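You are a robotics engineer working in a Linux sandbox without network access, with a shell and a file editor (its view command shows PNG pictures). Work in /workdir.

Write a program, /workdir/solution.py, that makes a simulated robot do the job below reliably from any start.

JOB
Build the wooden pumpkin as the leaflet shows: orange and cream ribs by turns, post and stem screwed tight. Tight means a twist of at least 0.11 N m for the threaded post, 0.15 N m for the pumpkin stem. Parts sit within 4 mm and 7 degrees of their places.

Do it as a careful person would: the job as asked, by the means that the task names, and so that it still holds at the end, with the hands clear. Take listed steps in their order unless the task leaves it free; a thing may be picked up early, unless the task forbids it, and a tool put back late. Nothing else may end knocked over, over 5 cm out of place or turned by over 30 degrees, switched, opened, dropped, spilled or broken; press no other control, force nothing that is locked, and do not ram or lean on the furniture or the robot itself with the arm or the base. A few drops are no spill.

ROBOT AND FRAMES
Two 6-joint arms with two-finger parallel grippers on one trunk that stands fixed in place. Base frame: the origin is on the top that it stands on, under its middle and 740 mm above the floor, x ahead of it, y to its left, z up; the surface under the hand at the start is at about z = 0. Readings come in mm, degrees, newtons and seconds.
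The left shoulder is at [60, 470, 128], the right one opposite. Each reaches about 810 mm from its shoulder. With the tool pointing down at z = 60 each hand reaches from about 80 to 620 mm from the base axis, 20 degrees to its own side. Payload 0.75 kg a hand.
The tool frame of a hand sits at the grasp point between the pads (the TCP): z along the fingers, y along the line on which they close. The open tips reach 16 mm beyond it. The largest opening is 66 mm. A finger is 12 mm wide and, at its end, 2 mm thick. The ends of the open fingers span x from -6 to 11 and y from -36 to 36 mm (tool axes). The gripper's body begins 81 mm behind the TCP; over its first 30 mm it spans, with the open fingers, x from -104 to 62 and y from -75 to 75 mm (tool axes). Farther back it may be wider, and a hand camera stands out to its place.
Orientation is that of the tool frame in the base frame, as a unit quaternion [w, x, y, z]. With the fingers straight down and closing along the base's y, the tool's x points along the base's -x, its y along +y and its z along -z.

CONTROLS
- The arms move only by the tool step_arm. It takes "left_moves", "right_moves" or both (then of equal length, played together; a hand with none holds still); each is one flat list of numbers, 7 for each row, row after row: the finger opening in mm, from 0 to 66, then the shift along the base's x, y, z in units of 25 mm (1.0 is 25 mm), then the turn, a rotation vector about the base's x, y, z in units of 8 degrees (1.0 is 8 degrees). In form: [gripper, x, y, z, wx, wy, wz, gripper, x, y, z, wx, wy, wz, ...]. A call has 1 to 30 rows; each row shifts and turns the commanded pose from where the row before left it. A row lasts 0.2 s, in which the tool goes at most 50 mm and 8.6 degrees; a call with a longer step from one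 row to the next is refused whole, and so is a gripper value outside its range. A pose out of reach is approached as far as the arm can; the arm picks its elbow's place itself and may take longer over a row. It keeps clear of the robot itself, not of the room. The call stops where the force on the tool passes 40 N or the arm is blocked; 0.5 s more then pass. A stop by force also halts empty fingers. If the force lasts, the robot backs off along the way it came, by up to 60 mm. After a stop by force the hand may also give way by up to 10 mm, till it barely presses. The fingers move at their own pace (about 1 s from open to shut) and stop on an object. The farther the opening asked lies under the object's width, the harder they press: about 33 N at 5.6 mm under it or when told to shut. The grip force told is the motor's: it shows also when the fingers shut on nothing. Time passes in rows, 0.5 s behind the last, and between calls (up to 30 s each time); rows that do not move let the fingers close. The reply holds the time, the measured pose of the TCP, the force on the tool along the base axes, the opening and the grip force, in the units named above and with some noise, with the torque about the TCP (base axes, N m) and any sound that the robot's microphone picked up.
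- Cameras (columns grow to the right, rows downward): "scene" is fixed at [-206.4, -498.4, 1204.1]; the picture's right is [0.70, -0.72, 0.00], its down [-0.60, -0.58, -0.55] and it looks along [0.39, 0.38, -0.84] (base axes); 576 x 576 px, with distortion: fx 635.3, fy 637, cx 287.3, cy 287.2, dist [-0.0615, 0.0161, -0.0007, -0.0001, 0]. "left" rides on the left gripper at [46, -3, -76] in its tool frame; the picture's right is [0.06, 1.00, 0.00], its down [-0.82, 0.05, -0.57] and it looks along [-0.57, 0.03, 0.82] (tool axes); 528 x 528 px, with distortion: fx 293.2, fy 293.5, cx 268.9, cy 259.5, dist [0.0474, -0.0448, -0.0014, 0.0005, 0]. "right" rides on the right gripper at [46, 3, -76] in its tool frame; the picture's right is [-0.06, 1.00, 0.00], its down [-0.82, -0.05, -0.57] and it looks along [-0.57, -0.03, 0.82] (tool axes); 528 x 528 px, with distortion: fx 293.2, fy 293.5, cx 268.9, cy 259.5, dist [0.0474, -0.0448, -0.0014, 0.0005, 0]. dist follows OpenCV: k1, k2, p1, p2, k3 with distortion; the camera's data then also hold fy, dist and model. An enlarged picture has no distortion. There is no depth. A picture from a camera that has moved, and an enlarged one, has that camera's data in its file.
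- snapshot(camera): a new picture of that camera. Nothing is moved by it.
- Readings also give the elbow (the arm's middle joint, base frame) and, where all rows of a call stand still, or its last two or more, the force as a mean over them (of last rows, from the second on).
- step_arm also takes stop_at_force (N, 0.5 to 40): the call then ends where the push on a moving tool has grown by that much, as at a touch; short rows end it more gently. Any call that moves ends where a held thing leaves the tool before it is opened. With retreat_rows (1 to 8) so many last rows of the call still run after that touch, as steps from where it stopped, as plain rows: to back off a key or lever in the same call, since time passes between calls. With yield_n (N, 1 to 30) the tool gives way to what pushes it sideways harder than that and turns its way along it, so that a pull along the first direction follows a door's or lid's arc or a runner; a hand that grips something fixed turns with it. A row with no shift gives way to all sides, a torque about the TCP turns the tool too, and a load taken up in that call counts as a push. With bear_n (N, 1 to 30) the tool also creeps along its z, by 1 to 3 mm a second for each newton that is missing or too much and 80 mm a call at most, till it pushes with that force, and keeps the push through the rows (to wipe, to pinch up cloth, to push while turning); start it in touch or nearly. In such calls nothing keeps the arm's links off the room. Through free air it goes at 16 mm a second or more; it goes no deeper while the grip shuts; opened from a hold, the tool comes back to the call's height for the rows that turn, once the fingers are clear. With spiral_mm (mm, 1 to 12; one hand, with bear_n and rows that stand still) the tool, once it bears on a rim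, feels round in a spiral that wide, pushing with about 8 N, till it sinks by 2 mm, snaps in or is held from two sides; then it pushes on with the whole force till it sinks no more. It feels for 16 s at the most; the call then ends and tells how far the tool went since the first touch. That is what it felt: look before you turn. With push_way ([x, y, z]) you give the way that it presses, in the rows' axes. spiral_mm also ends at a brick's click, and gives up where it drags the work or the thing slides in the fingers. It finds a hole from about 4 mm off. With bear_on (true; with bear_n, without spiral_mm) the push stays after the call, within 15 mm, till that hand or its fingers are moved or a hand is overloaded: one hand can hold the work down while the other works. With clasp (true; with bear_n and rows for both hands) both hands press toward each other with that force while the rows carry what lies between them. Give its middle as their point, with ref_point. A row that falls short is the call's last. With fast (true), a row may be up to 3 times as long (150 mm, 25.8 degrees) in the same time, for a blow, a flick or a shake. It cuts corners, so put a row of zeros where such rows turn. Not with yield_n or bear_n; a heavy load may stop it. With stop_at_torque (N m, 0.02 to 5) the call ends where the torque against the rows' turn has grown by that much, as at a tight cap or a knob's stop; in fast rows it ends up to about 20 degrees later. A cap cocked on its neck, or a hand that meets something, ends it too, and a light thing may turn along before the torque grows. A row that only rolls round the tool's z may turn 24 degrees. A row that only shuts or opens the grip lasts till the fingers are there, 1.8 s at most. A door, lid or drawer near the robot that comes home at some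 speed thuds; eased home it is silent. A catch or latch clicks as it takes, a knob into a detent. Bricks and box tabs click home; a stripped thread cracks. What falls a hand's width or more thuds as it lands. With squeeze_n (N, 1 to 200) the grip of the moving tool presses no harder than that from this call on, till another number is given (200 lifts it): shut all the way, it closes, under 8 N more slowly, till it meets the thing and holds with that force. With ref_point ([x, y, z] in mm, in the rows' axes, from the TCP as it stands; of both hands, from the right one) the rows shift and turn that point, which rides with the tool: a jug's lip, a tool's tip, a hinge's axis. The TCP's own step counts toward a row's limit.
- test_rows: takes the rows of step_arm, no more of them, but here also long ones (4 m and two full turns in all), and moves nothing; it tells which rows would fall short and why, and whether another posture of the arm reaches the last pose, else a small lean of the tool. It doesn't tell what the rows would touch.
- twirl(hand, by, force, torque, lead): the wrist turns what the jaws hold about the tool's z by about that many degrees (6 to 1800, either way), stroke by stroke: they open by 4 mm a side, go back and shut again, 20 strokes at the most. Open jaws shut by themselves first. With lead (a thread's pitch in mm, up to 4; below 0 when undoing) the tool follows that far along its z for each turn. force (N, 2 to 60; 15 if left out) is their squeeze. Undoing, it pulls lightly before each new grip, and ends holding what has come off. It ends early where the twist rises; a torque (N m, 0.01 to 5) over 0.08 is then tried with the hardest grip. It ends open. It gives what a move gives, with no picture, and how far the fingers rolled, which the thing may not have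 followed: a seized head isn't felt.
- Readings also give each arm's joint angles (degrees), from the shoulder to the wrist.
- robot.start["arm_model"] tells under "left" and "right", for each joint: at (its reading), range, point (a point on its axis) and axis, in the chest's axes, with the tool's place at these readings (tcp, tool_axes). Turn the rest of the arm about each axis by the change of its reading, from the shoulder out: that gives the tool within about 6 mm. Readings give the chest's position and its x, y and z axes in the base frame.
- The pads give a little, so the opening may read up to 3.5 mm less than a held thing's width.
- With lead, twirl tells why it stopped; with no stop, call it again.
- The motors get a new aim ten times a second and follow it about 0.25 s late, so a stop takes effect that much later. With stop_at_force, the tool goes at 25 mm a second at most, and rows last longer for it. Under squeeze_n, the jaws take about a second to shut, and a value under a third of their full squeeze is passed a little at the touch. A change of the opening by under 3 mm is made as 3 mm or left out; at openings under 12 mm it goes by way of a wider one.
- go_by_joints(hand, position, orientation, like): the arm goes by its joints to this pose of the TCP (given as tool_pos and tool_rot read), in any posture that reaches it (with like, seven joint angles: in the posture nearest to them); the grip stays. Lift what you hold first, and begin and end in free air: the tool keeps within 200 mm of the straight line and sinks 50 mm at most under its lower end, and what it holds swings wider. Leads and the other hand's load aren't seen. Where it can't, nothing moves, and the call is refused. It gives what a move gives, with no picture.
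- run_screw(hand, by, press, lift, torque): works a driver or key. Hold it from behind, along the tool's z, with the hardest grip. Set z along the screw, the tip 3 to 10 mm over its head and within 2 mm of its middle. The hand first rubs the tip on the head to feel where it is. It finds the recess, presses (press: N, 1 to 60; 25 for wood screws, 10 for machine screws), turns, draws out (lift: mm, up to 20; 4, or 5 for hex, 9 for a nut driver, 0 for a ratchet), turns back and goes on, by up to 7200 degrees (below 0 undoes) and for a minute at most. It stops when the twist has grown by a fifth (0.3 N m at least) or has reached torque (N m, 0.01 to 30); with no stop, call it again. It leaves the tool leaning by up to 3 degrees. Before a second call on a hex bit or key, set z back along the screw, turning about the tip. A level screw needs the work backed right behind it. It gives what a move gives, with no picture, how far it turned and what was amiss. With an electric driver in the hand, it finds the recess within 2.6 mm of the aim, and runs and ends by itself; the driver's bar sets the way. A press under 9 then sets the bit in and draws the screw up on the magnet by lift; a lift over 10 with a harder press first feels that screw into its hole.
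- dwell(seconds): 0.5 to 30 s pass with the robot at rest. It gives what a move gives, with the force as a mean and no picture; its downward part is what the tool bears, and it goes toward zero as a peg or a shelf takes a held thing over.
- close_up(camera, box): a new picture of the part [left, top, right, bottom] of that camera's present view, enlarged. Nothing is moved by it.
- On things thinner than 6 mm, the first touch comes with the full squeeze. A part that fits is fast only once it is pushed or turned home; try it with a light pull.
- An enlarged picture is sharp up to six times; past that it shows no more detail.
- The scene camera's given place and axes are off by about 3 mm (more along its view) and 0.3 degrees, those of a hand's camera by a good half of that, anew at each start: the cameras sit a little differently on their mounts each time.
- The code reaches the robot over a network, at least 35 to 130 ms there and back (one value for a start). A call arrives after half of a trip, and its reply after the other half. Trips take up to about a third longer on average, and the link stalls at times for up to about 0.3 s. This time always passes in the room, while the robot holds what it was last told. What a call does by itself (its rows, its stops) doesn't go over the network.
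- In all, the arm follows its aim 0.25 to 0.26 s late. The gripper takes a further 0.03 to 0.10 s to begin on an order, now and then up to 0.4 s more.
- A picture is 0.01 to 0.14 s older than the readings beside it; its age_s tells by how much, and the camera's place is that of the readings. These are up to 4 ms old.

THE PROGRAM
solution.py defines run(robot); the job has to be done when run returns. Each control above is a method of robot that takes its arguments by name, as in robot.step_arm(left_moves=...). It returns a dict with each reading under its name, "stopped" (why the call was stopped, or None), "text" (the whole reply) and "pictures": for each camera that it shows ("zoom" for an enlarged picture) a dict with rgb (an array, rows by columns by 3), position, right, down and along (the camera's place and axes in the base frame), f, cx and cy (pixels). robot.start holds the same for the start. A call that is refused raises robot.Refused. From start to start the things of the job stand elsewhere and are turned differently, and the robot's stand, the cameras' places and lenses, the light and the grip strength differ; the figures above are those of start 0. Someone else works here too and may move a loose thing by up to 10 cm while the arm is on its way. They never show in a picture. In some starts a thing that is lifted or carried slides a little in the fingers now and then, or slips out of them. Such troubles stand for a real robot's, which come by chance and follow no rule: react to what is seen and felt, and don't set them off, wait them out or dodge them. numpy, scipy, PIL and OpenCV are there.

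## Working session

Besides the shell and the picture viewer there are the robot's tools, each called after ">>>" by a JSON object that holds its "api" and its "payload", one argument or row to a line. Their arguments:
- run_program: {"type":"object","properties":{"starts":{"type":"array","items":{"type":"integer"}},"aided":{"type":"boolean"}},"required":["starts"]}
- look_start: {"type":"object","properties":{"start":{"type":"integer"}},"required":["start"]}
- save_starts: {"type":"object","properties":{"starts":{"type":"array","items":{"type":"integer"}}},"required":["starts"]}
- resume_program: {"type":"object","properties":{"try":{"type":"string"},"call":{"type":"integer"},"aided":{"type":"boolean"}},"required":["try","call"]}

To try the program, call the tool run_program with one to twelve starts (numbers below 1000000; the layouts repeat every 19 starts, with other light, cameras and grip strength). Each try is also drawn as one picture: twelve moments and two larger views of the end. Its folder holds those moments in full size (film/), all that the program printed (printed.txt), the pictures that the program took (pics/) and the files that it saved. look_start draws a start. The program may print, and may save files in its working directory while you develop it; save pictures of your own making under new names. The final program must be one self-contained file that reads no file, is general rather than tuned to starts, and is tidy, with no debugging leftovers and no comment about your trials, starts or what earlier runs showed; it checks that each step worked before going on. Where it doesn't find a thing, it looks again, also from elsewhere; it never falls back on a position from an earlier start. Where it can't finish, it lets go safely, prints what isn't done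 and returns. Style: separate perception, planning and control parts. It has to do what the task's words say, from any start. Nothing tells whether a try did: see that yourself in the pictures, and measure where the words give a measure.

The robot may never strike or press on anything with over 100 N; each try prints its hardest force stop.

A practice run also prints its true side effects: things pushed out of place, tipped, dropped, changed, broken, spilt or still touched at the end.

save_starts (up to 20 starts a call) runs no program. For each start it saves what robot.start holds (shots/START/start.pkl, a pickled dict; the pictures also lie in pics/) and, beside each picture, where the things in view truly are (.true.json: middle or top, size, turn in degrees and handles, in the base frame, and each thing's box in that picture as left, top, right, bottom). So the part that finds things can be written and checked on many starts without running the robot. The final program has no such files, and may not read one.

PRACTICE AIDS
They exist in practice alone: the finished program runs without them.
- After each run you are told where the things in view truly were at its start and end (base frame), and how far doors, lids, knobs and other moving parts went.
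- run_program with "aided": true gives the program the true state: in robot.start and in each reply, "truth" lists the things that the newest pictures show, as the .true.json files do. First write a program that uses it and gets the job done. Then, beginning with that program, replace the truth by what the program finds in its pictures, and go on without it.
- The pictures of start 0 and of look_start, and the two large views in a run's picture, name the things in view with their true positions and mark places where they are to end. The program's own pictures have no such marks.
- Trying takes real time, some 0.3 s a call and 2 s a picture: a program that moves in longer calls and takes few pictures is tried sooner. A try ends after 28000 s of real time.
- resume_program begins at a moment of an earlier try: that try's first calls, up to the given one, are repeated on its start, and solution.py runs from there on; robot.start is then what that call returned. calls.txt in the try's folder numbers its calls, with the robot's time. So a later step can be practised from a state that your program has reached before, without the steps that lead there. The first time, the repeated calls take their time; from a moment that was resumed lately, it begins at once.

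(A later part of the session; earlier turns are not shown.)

```bash
cd /workdir; cat src/h_planning.py src/i_control.py; cat dev.py tr.py mk.sh
```

```text
# =====================================================================================
# Planning: clear paths, viewpoints and grasps
# =====================================================================================

OPEN = 66.0
LEVERS = np.array([8.0, 8.0, 7.0, 3.5, 4.5, 2.0])
UPPER_ARM = np.array([(0, 0, z, 42) for z in (70, 120, 170, 220, 265)] + [(25, 0, 295, 42)], float)
FOREARM = np.array([(0, 0, 0, 46), (0, 0, 50, 42), (0, 0, 100, 36), (0, 0, 145, 36), (0, 0, 190, 40),
                    (0, 0, 240, 46), (0, 0, 295, 50)], float)
PALM = np.array([(0, 0, -170, 40), (0, 0, -135, 36), (48, 0, -80, 16), (-48, 0, -125, 16), (-79, 0, -112, 30),
                 *((x, y, -100, 21) for x in (-11, 11) for y in (-36, -12, 12, 36))], float)
FINGER = np.array([(side * (5.5 + 0.28 * depth - radius), radius, 16 - depth, radius)
                   for depth, radius in ((1.5, 1.5), (6, 2.1), (11, 2.9), (17, 3.9), (24, 5), (33, 6.5), (44, 8.5),
                                         (57, 11), (76, 19)) for side in (-1, 0, 1)])


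def hand_balls(opening):
    """The gripper as balls (x, y, z, radius) in the tool frame."""
    finger = FINGER + [0, opening / 2, 0, 0]
    return np.r_[PALM, finger, finger * [1, -1, 1, 1]]


def placed(balls, places):
    """The balls in each of these poses."""
    middles = balls[:, :3] @ np.swapaxes(places[..., :3, :3], -1, -2) + places[..., None, :3, 3]
    return np.concatenate([middles, np.broadcast_to(balls[:, 3:], middles.shape[:-1] + (1,))], -1)


def arm_balls(chain, joints, opening):
    links = chain.links(joints)
    return np.concatenate([placed(UPPER_ARM, links[..., 1, :, :]), placed(FOREARM, links[..., 2, :, :]),
                           placed(hand_balls(opening), links[..., 5, :, :])], -2)


def gaps(balls, others):
    """The least gap between each set of balls and the other set, or the other sets one by one."""
    squares = ((balls[..., :3] ** 2).sum(-1)[..., None] + (others[..., :3] ** 2).sum(-1)[..., None, :]
               - 2 * balls[..., :3] @ np.swapaxes(others[..., :3], -1, -2))
    return (np.sqrt(np.maximum(squares, 0)) - balls[..., 3:] - others[..., None, :, 3]).min((-1, -2))


def travel_length(joints):
    """About how far the hand goes when the joints change by so much."""
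    return length(joints * LEVERS)


def between(start, goal, step):
    count = int(travel_length(goal - start) / step) + 2
    return start + np.linspace(0, 1, count)[:, None] * (goal - start)


class Space:
    """The room that an arm has among some bodies and the other arm's balls, with the points of its load."""
    FAR, MARGIN = 40.0, 22.0
    TABLE_WIDTH, TABLE_DEPTH, SIDE_HEIGHT = 590.0, 740.0, 230.0

    def __init__(self, chain, opening, bodies, others, load=np.zeros((0, 3))):
        self.chain, self.opening, self.others = chain, opening, others
        self.load = np.c_[load, np.ones(len(load))]
        self.bodies = [(body.shape, inverse(body.world()), carry(body.world(), body.shape.middle)) for body in bodies]

    def clearance(self, joints):
        joints = np.atleast_2d(joints)
        balls = np.concatenate([arm_balls(self.chain, joints, self.opening), placed(self.load, self.chain.tool(joints))], 1)
        upper, balls = balls[:, :len(UPPER_ARM)], balls[:, len(UPPER_ARM):]
        x, y, z, radius = np.moveaxis(balls, -1, 0)
        room = np.min([z, self.TABLE_DEPTH - x, np.maximum(self.TABLE_WIDTH - np.abs(y), z - self.SIDE_HEIGHT)], 0)
        room = np.minimum(room - radius, self.FAR)
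        for shape, into, middle in self.bodies:
            near = length(balls[..., :3] - middle) - radius - shape.radius < room
            if near.any():
                room[near] = np.minimum(room[near], shape.distance(carry(into, balls[near, :3])) - radius[near])
        room = np.minimum(room.min(1), gaps(balls[:, len(FOREARM):], upper))
        return np.minimum(room, gaps(balls, self.others)) if len(self.others) else room

    def path(self, start, goal, random):
        """Postures from start to goal that keep clear, less so near cramped ends; None if none are found."""
        ends = np.array([start, goal])
        end_room = self.clearance(ends) - 2

        def clear(one, other):
            for joints in (between(one, other, 45.0), between(one, other, 8.0)):
                need = (end_room + 0.12 * travel_length(joints[:, None] - ends)).min(1)
                if (self.clearance(joints) < np.minimum(need, self.MARGIN)).any():
                    return False
            return True

        corners = [start, goal] if clear(start, goal) else self._explore(start, goal, clear, random)
        if corners is None:
            return None
        for _ in range(30 if len(corners) > 2 else 0):
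            dense = [joints for pair in zip(corners, corners[1:]) for joints in between(*pair, 60.0)[:-1]] + [goal]
            one, other = sorted(random.integers(len(dense), size=2))
            if other > one + 1 and clear(dense[one], dense[other]):
                corners = dense[:one + 1] + dense[other:]
        return np.concatenate([between(*pair, 4.0)[:-1] for pair in zip(corners, corners[1:])] + [[goal]])

    def _explore(self, start, goal, clear, random):
        """Grow trees of clear moves from both ends till they meet."""
        trees = [[(start, None)], [(goal, None)]]

        def nearest(tree, joints):
            return tree[np.argmin(travel_length(np.array([node[0] for node in tree]) - joints))]

        def branch(node):
            return [] if node is None else [node[0]] + branch(node[1])

        for count in range(900):
            tree, other = trees[count % 2], trees[1 - count % 2]
            aim = tree[random.integers(len(tree))][0] + random.normal(size=6) * random.choice([15, 50, 120]) / LEVERS
            aim = np.clip(aim + random.random() * np.array([0, -14, 5, 0, 9, 0]), self.chain.low, self.chain.high)
            parent = nearest(tree, aim)
            if clear(parent[0], aim):
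                tree.append((aim, parent))
                meeting = nearest(other, aim)
                if clear(aim, meeting[0]):
                    corners = branch(tree[-1])[::-1] + branch(meeting)
                    return corners[::-1] if count % 2 else corners
        return None


def straight(chain, start, goal):
    """Postures that take the tool along the straight line between two poses."""
    twist = to_twist(inverse(start) @ goal)
    parts = np.linspace(0, 1, int(length(twist) / 2) + 2)
    return chain.solve(np.array([start @ from_twist(part * twist) for part in parts]))


def strain(chain, joints):
    """A cost that grows toward the joints' limits and is infinite beyond them."""
    room = chain.room(joints)
    return np.where(room < 0, np.inf, (np.maximum(18 - room, 0) / 10) ** 2)


def viewpoints(chain, mount, target, distances, elevations, rolls=(0,)):
    """The postures in which the hand's camera has the target just beyond the open fingers, and the tool's poses."""
    tools = np.array([
        shift(*target) @ turn(z=heading) @ turn(y=90 + elevation) @ turn(z=roll) @ shift(z=-distance) @ turn(y=12)
        @ shift(*-mount[:3, 3]) for heading in range(0, 360, 15) for elevation in elevations
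        for distance in distances for roll in rolls])
    joints = chain.solve(tools)
    reached = chain.room(joints) > 3
    return joints[reached], tools[reached]


def opening_for(grasp):
    return min(OPEN, grasp.width + 20)


Hold = namedtuple("Hold", "cost grasp place joints")
BACK_OFF = shift(z=-42)


def holds(chain, kind, places, rise):
    """For each grasp, the ways that an arm can hold a part at one of the places, come there and lift it; best first."""
    places = np.array([place @ spin for place in places for spin in kind.turns])
    tools = places[None] @ np.array([grasp.place for grasp in kind.grasps])[:, None]
    joints = chain.solve(np.array([tools, tools @ BACK_OFF, shift(z=rise) @ tools]))
    costs = strain(chain, joints).mean(0) + (joints[0, ..., 5] / 130) ** 2 + (joints[0, ..., 3] / 100) ** 2
    costs[np.abs(joints - joints[0]).max((0, -1)) > 45] = np.inf
    return [[Hold(costs[g, p], grasp, places[p], joints[:, g, p]) for p in np.argsort(costs[g]) if costs[g, p] < np.inf]
            for g, grasp in enumerate(kind.grasps)]


def clear_hold(choices, chain, bodies, least=2.5):
    """The best of some holds, all with one grasp, in which the hand touches nothing; a close call costs more."""
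    if not choices:
        return None
    space = Space(chain, opening_for(choices[0].grasp), bodies, ())
    room = space.clearance(np.concatenate([hold.joints[:2] for hold in choices])).reshape(-1, 2).min(1)
    return min((hold._replace(cost=hold.cost + max(0, 9 - gap) / 4) for hold, gap in zip(choices, room) if gap > least),
               key=first, default=None)


def meetings(giver, given, taker, taken, random):
    """Postures of two arms in which both hold one part, by the grasps `given` and `taken`; best first."""
    places = np.array([pose(rotation, (x, y, z)) for rotation in Rotation.random(400, random_state=random).as_matrix()
                       for x, y, z in random.uniform((260, -120, 200), (430, 120, 320), (6, 3))]) @ inverse(taken.place)
    giving = giver.solve(np.array([places @ given.place, places @ given.place @ BACK_OFF @ BACK_OFF]))
    taking = taker.solve(np.array([places @ taken.place, places @ taken.place @ BACK_OFF @ BACK_OFF]))
    costs = sum(strain(chain, joints).sum(0) + (joints[0, :, 3:] ** 2 / [100 ** 2, 200 ** 2, 130 ** 2]).sum(1)
                + np.where(np.abs(joints[1] - joints[0]).max(1) > 45, np.inf, 0)
                for chain, joints in ((giver, giving), (taker, taking)))
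    return [(giving[:, k], taking[:, k]) for k in np.argsort(costs)[:40] if costs[k] < np.inf]


# =====================================================================================
# Control
# =====================================================================================

class Trouble(Exception):
    """A step did not work."""


class Dropped(Trouble):
    """The held part has left the fingers."""


class Arm:
    """Moves one arm. Poses and postures are true ones; the joints' play is taken up ahead of each move."""
    PLAY = np.array([0.3, 0.6, 0.4, 0.08, 0.08, 0.25])
    LEAST_STEP = np.array([0.16, 0.2, 0.2, 0, 0, 0])
    ROWS, ROW_MM, ROW_DEGREES = 30, 34.0, 7.0

    def __init__(self, robot, side):
        self.robot, self.side, start = robot, side, robot.start
        self.chain = Chain(start["arm_model"][side], np.array(start["chest position"]))
        self.calibration = Calibration(self.chain, inverse(self._read_pose(start)) @ picture_pose(start["pictures"][side]))
        self.tool, self.fix = Frame(np.eye(4)), np.eye(4)
        self.part = self.grasp = None
        self.opening = start[f"{side}_opening"]
        self._note(start)
        self._rebase()

    def _read_pose(self, reply):
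        w, x, y, z = reply[f"{self.side}_tool_rot"]
        return pose(Rotation.from_quat([x, y, z, w]).as_matrix(), reply[f"{self.side}_tool_pos"])

    def _note(self, reply):
        self.gap, self.force = reply[f"{self.side}_opening"], np.array(reply[f"{self.side}_ft_force"])
        self._note_pose(self._read_pose(reply))

    def _note_pose(self, read_pose):
        self.read = self.chain.solve(read_pose)
        self.refresh()

    def note_picture(self, picture):
        self._note_pose(picture_pose(picture) @ inverse(self.calibration.given_mount))

    def _rebase(self):
        self.command, self.wanted, self.play, self.pressing = self.read, self.read, np.zeros(6), False

    def refresh(self):
        self.joints = self.calibration.true(self.read)
        self.tool.local = self.fix @ self.chain.tool(self.joints)

    def keep_fit(self):
        """Keep what a fit has found of the tool's pose, for the moves nearby."""
        self.fix = self.tool.local @ inverse(self.chain.tool(self.joints))

    def balls(self):
        balls = arm_balls(self.chain, self.joints, self.gap)
        return placed(balls, self.fix)

    def follow(self, path, room=None, pace=1.0, pressing=False):
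        """Go through a dense row of postures, slowly at its ends and where there is little room."""
        tools = self.chain.tool(path)
        turns = Rotation.from_matrix(tools[1:, :3, :3] @ np.swapaxes(tools[:-1, :3, :3], 1, 2)).magnitude() / DEG
        steps = np.maximum(length(np.diff(tools[:, :3, 3], axis=0)), turns * self.ROW_MM / self.ROW_DEGREES) + 1e-6
        gone = np.cumsum(steps) - steps / 2
        speeds = np.minimum(pace * self.ROW_MM, 4 + 0.6 * np.minimum(gone, steps.sum() - gone))
        if room is not None:
            speeds = np.minimum(speeds, np.maximum(6, 1.1 * minimum_filter1d(room, 15)[1:]))
        times = np.r_[0, np.cumsum(steps / speeds)]
        moments = np.linspace(0, times[-1], int(times[-1]) + 2)[1:]
        postures = self.calibration.read(np.array([np.interp(moments, times, joint) for joint in path.T]).T)
        if not self.pressing:
            self.wanted = self.read
        self.pressing = pressing
        for group in np.array_split(postures, 1 + len(postures) // self.ROWS):
            self._play([self._row(posture) for posture in group] + [self._row(group[-1])])

    def _row(self, wanted):
        play = np.clip(self.play + 6 * (wanted - self.wanted), -self.PLAY, self.PLAY)
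        command = self.command + wanted - self.wanted + play - self.play
        before, after = self.chain.tool([self.command, command])
        self.command, self.wanted, self.play = command, wanted, play
        spin = Rotation.from_matrix(after[:3, :3] @ before[:3, :3].T).as_rotvec() / DEG
        return [self.opening, *(after[:3, 3] - before[:3, 3]) / 25, *spin / 8]

    def _play(self, rows, **options):
        reply = self.robot.step_arm(**{f"{self.side}_moves": [float(value) for row in rows for value in row]}, **options)
        self._note(reply)
        short = any("out of reach" in key for key in reply)
        if reply["stopped"] or short:
            self._rebase()
        if self.part and not self.holding():
            raise Dropped(f"the {self.part.name} slipped out of the {self.side} hand")
        if reply["stopped"] or short:
            raise Trouble(f"the {self.side} arm stopped: {reply['stopped'] or 'out of reach'}")
        return reply

    def holding(self):
        return self.gap > self.grasp.width - max(3.5, 0.3 * self.grasp.width)

    def grip(self, opening):
        if opening != self.opening:
            self.opening = opening
            self._play([[opening, 0, 0, 0, 0, 0, 0]])

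    def slide(self, place, pace=0.4, pressing=False):
        """Take the tool straight to a pose."""
        start = self.chain.tool(self.calibration.true(self.wanted) if self.pressing else self.joints)
        path = straight(self.chain, start, inverse(self.fix) @ place)
        if self.chain.room(path).min() < min(self.chain.room(path[0]), -2.5) or np.abs(np.diff(path, axis=0)).max() > 20:
            raise Trouble(f"the {self.side} arm can't go straight there")
        self.follow(path, pace=pace, pressing=pressing)

    def settle(self, place, tip=(0, 0, 0), within=0.5):
        """Bring the tool to a pose nearby. The wrist makes up for the big joints' sticking, as seen at `tip`."""
        aim = inverse(self.fix) @ place
        goal, scale = self.chain.solve(aim), np.array([within, within, 3 * within, 0.6, 0.6, 0.6])

        def miss(joints):
            tool = self.chain.tool(joints)
            return np.r_[carry(tool, tip) - carry(aim, tip), to_twist(tool @ inverse(aim))[3:]] / scale

        for _ in range(6):
            if np.abs(miss(self.joints)).max() < 1:
                return
            joints = np.where(np.abs(goal - self.joints) > self.LEAST_STEP, goal, self.joints)
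            slopes = np.array([miss(joints + 0.1 * step) - miss(joints) for step in np.eye(6)[3:]]).T / 0.1
            joints[3:] -= np.linalg.lstsq(slopes, miss(joints), rcond=None)[0]
            if np.abs(joints - self.joints).max() < 0.06:
                return
            self.follow(between(self.joints, joints, 1.0))

    def twirl(self, **options):
        reply = self.robot.twirl(hand=self.side, **options)
        self._note(reply)
        self._rebase()
        self.opening = min(OPEN, self.gap)
        return reply


import glob
_ns=globals()
for _f in sorted(glob.glob('/workdir/src/[a-y]_*.py')): exec(compile(open(_f).read(),_f,'exec'),_ns)
import pickle
np.set_printoptions(linewidth=200,suppress=True,precision=2)
def save(n,im): cv2.imwrite(n,np.ascontiguousarray(im[...,::-1]))
def overlay(fit,view,s=2,crop=None):
    im=cv2.resize(view.rgb,None,fx=s,fy=s,interpolation=cv2.INTER_CUBIC)
    for c in fit.contours:
        if c.view is not view: continue
        uv=view.project(c.points,c.body.world()); ok=(np.abs(c.misses())<1.2)&(c.strength>0.2)
        for p,o in zip(uv,ok): cv2.circle(im,tuple(np.round(((p+.5)*s-.5)*16).astype(int)),16,(0,255,0) if o else (255,0,255),-1,cv2.LINE_AA,4)
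    return im
def tile(ims,cols,size=None):
    size=size or max(i.shape[0] for i in ims)
    ims=[cv2.resize(i,(size,size),interpolation=cv2.INTER_AREA) for i in ims]
    while len(ims)%cols: ims.append(ims[0]*0)
    return np.vstack([np.hstack(ims[i:i+cols]) for i in range(0,len(ims),cols)])
def q2T(st,h):
    q=st[h+'_tool_rot']; return pose(Rotation.from_quat([*q[1:],q[0]]).as_matrix(),st[h+'_tool_pos'])
from dev import *
import json
def truth_of(s):
    T=[]
    for f in glob.glob(f'/workdir/shots/{s}/pics/*.true.json'):
        for t in json.load(open(f))['things']:
            if not any(t['name']==u['name'] and t['centre']==u['centre'] for u in T): T.append(t)
    return T
def true_pose(t):
    W=shift(*t['centre'])@turn(z=t['yaw']); n=t['name']
    if 'base' in n: return W@shift(z=5)
    if 'rack' in n or 'block' in n: return W@turn(z=-90)@shift(z=-11)
    if 'rib' in n: return W@shift(6.3,0,-56)
    if 'leaf' in n: return W@turn(y=t['tilt'])@shift(-22,0,-21.6)
    return W@shift(z=-t['size'][2]/2)
KIND={'round pumpkin base':(BASE,'walnut'),'orange rib':(RIB,'orange'),'cream rib':(RIB,'cream'),'green crown':(CROWN,'green'),'wooden leaf':(LEAF,'green'),'threaded post':(POST,'walnut'),'pumpkin stem':(STEM,'bark'),'short rib rack':(SHORT_RACK,'pine'),'long rib rack':(LONG_RACK,'pine'),'leaf block':(LEAF_BLOCK,'pine')}
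def true_bodies(T): return [Body(KIND[t['name']][0],Frame(true_pose(t)),KIND[t['name']][1]) for t in T if t['name'] in KIND]
def start(s): return pickle.load(open(f'/workdir/shots/{s}/start.pkl','rb'))
#!/bin/bash
# build an experiment: library files + script
cat "$@" > /workdir/solution.py
```

View /workdir/start0/pics/000_scene.png

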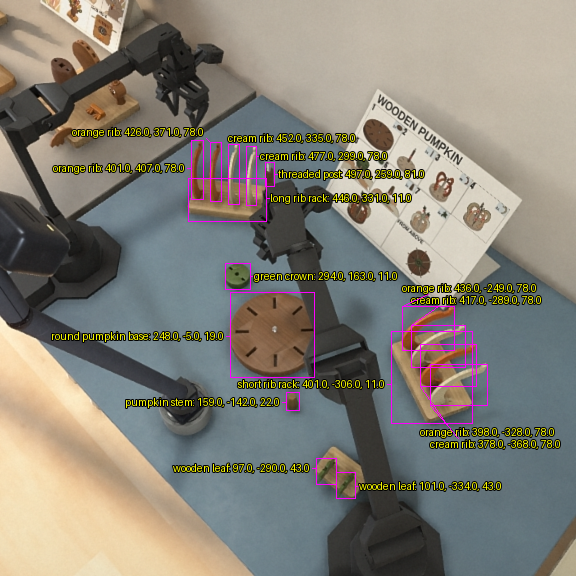

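View /workdir/start0/pics/000_right.png

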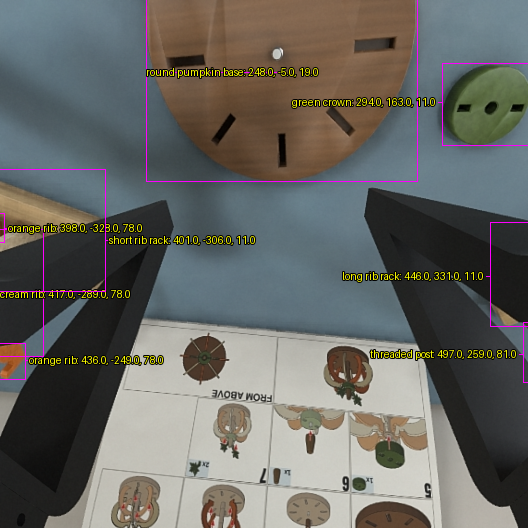

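```bash
cd /workdir; cat m15.py; cat xlib.py | head -80; cat shots/0/pics/*scene*.true.json | head -c 3500; ls runs/006_start1 runs/006_start1/*/ | head -60
```

```text
from tr import *
import time,sys
for s in range(19):
    p=start(s)['pictures']['scene']; v=View(p,Frame(picture_pose(p))); T=true_bodies(truth_of(s)); t0=time.time(); known=[]; out=''
    def holder(shape,kids):
        f=Frame(np.eye(4)); return f,[Body(shape,f,'pine')]+[Body(sh,Frame(shift(0,y,z),f),m) for sh,m,y,z in kids]
    def single(shape,m):
        f=Frame(np.eye(4)); return f,[Body(shape,f,m)]
    o,c='orange','cream'
    for name,(f,B),z,ys,step in(('base',single(BASE,'walnut'),24,[0],10),('long',holder(LONG_RACK,[(RIB,R,y,22) for R,y in zip((o,o,c,c),(-88,-44,0,44))]+[(POST,'walnut',88,6)]),0,range(0,360,12),12),('short',holder(SHORT_RACK,[(RIB,R,y,22) for R,y in zip((o,c,o,c),(-66,-22,22,66))]),0,range(0,360,12),12)):
        S=Search(v,f,B,taken=v.covered(known)); sc,P=S.on_ground([shift(z=z)@turn(z=y) for y in ys],ground_spots((340,0),(300,520),step),step,12 if len(ys)>1 else 0)
        f.put(P)
        if name=='base': known+=B
        tb=[b for b in T if b.shape is B[0].shape]
        e=(length(tb[0].world()[:2,3]-P[:2,3]),wrap(bearing(P[:,0])-bearing(tb[0].world()[:,0]),45 if name=='base' else 360)*(name not in('crown','stem'))) if tb else (np.nan,np.nan)
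        out+=f' | {name} {sc:.2f} {e[0]:4.0f} {e[1]:4.0f} {P[:2,3].round()}'
    print(f'{s:2d}',out,f'{time.time()-t0:.1f}s')
import numpy as np, time, pickle, cv2
from scipy.spatial.transform import Rotation as Rot
def q2R(q): return Rot.from_quat([q[1],q[2],q[3],q[0]]).as_matrix()
def rv2R(v): return Rot.from_rotvec(v).as_matrix()
def R2rv(R): return Rot.from_matrix(R).as_rotvec()
def Rz(d): return rv2R([0,0,np.radians(d)])
def Ry(d): return rv2R([0,np.radians(d),0])
def Rx(d): return rv2R([np.radians(d),0,0])
DOWN=np.diag([-1.,1,-1])
def tool(heading,pitch=0,roll=0):
    "heading: direction the camera looks to (-x tool); pitch>0: fingers lean toward heading"
    return Rz(heading)@Ry(-pitch)@Rx(roll)@DOWN
class X:
    def __init__(s,robot):
        s.r=robot; s.last=dict(robot.start); s.log=[]; s.n=0
        s.cmd={h:s.pose(h) for h in('left','right')}; s.grip={h:s.last[h+'_opening'] for h in('left','right')}
    def pose(s,h): return np.array(s.last[h+'_tool_pos']),q2R(s.last[h+'_tool_rot'])
    def call(s,name,**k):
        r=getattr(s.r,name)(**k); s.n+=1
        if 'clock' in r: s.last=r
        s.log.append(dict(name=name,args=k,reply={a:b for a,b in r.items() if a!='pictures'},cmd=dict(s.cmd)))
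        if r['stopped']: print('STOPPED',s.n,name,r['stopped'])
        for a in r:
            if a not in('stopped','text','truth','pictures','taken','clock') and not a.startswith(('left_','right_','chest')) and 'joints allow' not in a and 'times;' not in a: print('   NOTE',s.n,a,':',r[a])
        return r
    def rows(s,h,dp,dr,grip=None,mm=40,deg=8,still=0,**k):
        if grip is not None: s.grip[h]=grip
        n=int(max(1,np.ceil(np.linalg.norm(dp)/mm),np.ceil(np.degrees(np.linalg.norm(dr))/deg)))
        row=[float(s.grip[h]),*map(float,np.array(dp)/n/25),*map(float,np.degrees(dr)/n/8)]
        rows=[row]*n+[[float(s.grip[h]),0,0,0,0,0,0]]*still
        p,R=s.cmd[h]; s.cmd[h]=(p+dp,rv2R(dr)@R)
        for i in range(0,len(rows),30):
            r=s.call('step_arm',**{h+'_moves':sum(rows[i:i+30],[])},**k)
            if r['stopped'] or any('out of reach' in a for a in r): s.cmd[h]=s.pose(h); break
        return r
    def go(s,h,p,R=None,fix=0,**k):
        c,C=s.cmd[h]
        if R is None: R=C
        r=s.rows(h,np.array(p,float)-c,R2rv(R@C.T),**k)
        for i in range(fix):
            c,C=s.pose(h); r=s.rows(h,np.array(p,float)-c,R2rv(R@C.T))
        return r
    def pic(s,cam,box=None,tag=''):
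        r=s.call('snapshot',camera=cam) if box is None else s.call('close_up',camera=cam,box=[float(b) for b in box])
        p=list(r['pictures'].values())[0]
        s.log[-1].update(pic=p,tag=tag,state={a:b for a,b in s.last.items() if a not in('pictures','text')})
        if tag: cv2.imwrite(tag+'.png',p['rgb'][...,::-1])
        return p
    def save(s): pickle.dump(s.log,open('log.pkl','wb'))
    def show(s,h,msg=''):
        p,R=s.pose(h); c,C=s.cmd[h]
        print(s.n,msg,h,p,'err',np.round(p-c,1),np.round(np.degrees(R2rv(R@C.T)),1),'F',s.last[h+'_ft_force'],'T',s.last[h+'_ft_torque'],'open',s.last[h+'_opening'],s.last[h+'_finger_force'],'q',s.last[h+'_joint angles'])
CAM=np.array([46,0,-76.])
def lookpose(target,heading,elev,dist,off=12):
    R=tool(heading,90-elev-off); d=R@np.array([-np.sin(np.radians(off)),0,np.cos(np.radians(off))])
    return np.array(target,float)-d*dist-R@CAM,R
def pix(p,P):
    d=np.asarray(P,float)-p['position']; z=d@p['along']
    return np.array([p['cx']+p['f']*(d@p['right'])/z,p['cy']+p['f']*(d@p['down'])/z]),p['f']/z
def zoom(x,cam,P,mm,tag=''):
    p=x.pic(cam,tag=tag+'_full' if tag else '') if cam!='scene' else x.r.start['pictures']['scene']
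    uv,s=pix(p,P); n=p['rgb'].shape[0]; hw=min(max(mm*s/2,n/12),n/2-1); uv=np.clip(uv,hw,n-hw)
    return x.pic(cam,[uv[0]-hw,uv[1]-hw,uv[0]+hw,uv[1]+hw],tag)
{"time_s": 0.0, "things": [{"name": "round pumpkin base", "centre": [248.0, -5.0, 19.0], "size": [195.0, 195.0, 38.0], "yaw": -89.0, "tilt": 0, "foot_top_z": [0.0, 38.0], "box": [230, 292, 314, 377]}, {"name": "orange rib", "centre": [401.0, 407.0, 78.0], "size": [100.0, 6.0, 144.0], "yaw": -145.0, "tilt": 0, "foot_top_z": [6.0, 150.0], "box": [191, 140, 203, 199]}, {"name": "cream rib", "centre": [452.0, 335.0, 78.0], "size": [100.0, 6.0, 144.0], "yaw": -145.0, "tilt": 0, "foot_top_z": [6.0, 150.0], "box": [228, 144, 239, 204]}, {"name": "orange rib", "centre": [426.0, 371.0, 78.0], "size": [100.0, 6.0, 144.0], "yaw": -145.0, "tilt": 0, "foot_top_z": [6.0, 150.0], "box": [210, 142, 221, 201]}, {"name": "cream rib", "centre": [417.0, -289.0, 78.0], "size": [100.0, 6.0, 144.0], "yaw": 154.0, "tilt": 0, "foot_top_z": [6.0, 150.0], "box": [411, 325, 465, 367]}, {"name": "orange rib", "centre": [436.0, -249.0, 78.0], "size": [100.0, 6.0, 144.0], "yaw": 154.0, "tilt": 0, "foot_top_z": [6.0, 150.0], "box": [402, 306, 454, 350]}, {"name": "cream rib", "centre": [477.0, 299.0, 78.0], "size": [100.0, 6.0, 144.0], "yaw": -145.0, "tilt": 0, "foot_top_z": [6.0, 150.0], "box": [246, 146, 256, 205]}, {"name": "orange rib", "centre": [398.0, -328.0, 78.0], "size": [100.0, 6.0, 144.0], "yaw": 154.0, "tilt": 0, "foot_top_z": [6.0, 150.0], "box": [420, 344, 476, 386]}, {"name": "cream rib", "centre": [378.0, -368.0, 78.0], "size": [100.0, 6.0, 144.0], "yaw": 154.0, "tilt": 0, "foot_top_z": [6.0, 150.0], "box": [430, 364, 487, 405]}, {"name": "green crown", "centre": [294.0, 163.0, 11.0], "size": [58.0, 58.0, 21.0], "yaw": -92.0, "tilt":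 0, "foot_top_z": [0.0, 21.0], "box": [225, 263, 250, 289]}, {"name": "wooden leaf", "centre": [97.0, -290.0, 43.0], "size": [55.0, 6.0, 67.0], "yaw": -174.0, "tilt": 3, "foot_top_z": [8.0, 78.0], "box": [316, 458, 336, 484]}, {"name": "wooden leaf", "centre": [101.0, -334.0, 43.0], "size": [55.0, 6.0, 67.0], "yaw": -174.0, "tilt": 3, "foot_top_z": [8.0, 78.0], "box": [336, 472, 355, 498]}, {"name": "threaded post", "centre": [497.0, 259.0, 81.0], "size": [20.0, 20.0, 150.0], "yaw": 125.0, "tilt": 0, "foot_top_z": [6.0, 157.0], "box": [265, 162, 274, 186]}, {"name": "pumpkin stem", "centre": [159.0, -142.0, 22.0], "size": [25.0, 24.0, 44.0], "yaw": 103.0, "tilt": 0, "foot_top_z": [0.0, 44.0], "box": [286, 392, 299, 410]}, {"name": "long rib rack", "centre": [446.0, 331.0, 11.0], "size": [220.0, 100.0, 22.0], "yaw": -55.0, "tilt": 0, "foot_top_z": [0.0, 22.0], "box": [188, 178, 266, 221]}, {"name": "short rib rack", "centre": [401.0, -306.0, 11.0], "size": [180.0, 100.0, 22.0], "yaw": -116.0, "tilt": 0, "foot_top_z": [0.0, 22.0], "box": [391, 331, 472, 423]}]}runs/006_start1:
calls.txt
film
film.png
leaf0.png
leaf0_full.png
leaf1.png
leaf1_full.png
leaf2.png
leaf2_full.png
log.pkl
own.png
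pics
pre47.png
printed.txt
rib0.png
rib0_full.png
rib1.png
rib1_full.png
rib2.png
rib2_full.png
rib3.png
rib3_full.png
rib4.png
rib4_full.png
rib5.png
rib5_full.png
ribz0.png
ribz0_full.png
ribz1.png
ribz1_full.png
ribz2.png
ribz2_full.png
ribz3.png
ribz3_full.png
ribz4.png
ribz4_full.png
ribz5.png
ribz5_full.png
solution.py

runs/006_start1/film/:
00_0s.png
01_5s.png
02_10s.png
03_10s.png
04_17s.png
05_22s.png
06_28s.png
07_33s.png
08_38s.png
09_38s.png
10_45s.png
11_50s.png

runs/006_start1/pics/:
000_left.json
000_left.png
000_right.json
000_right.png
```

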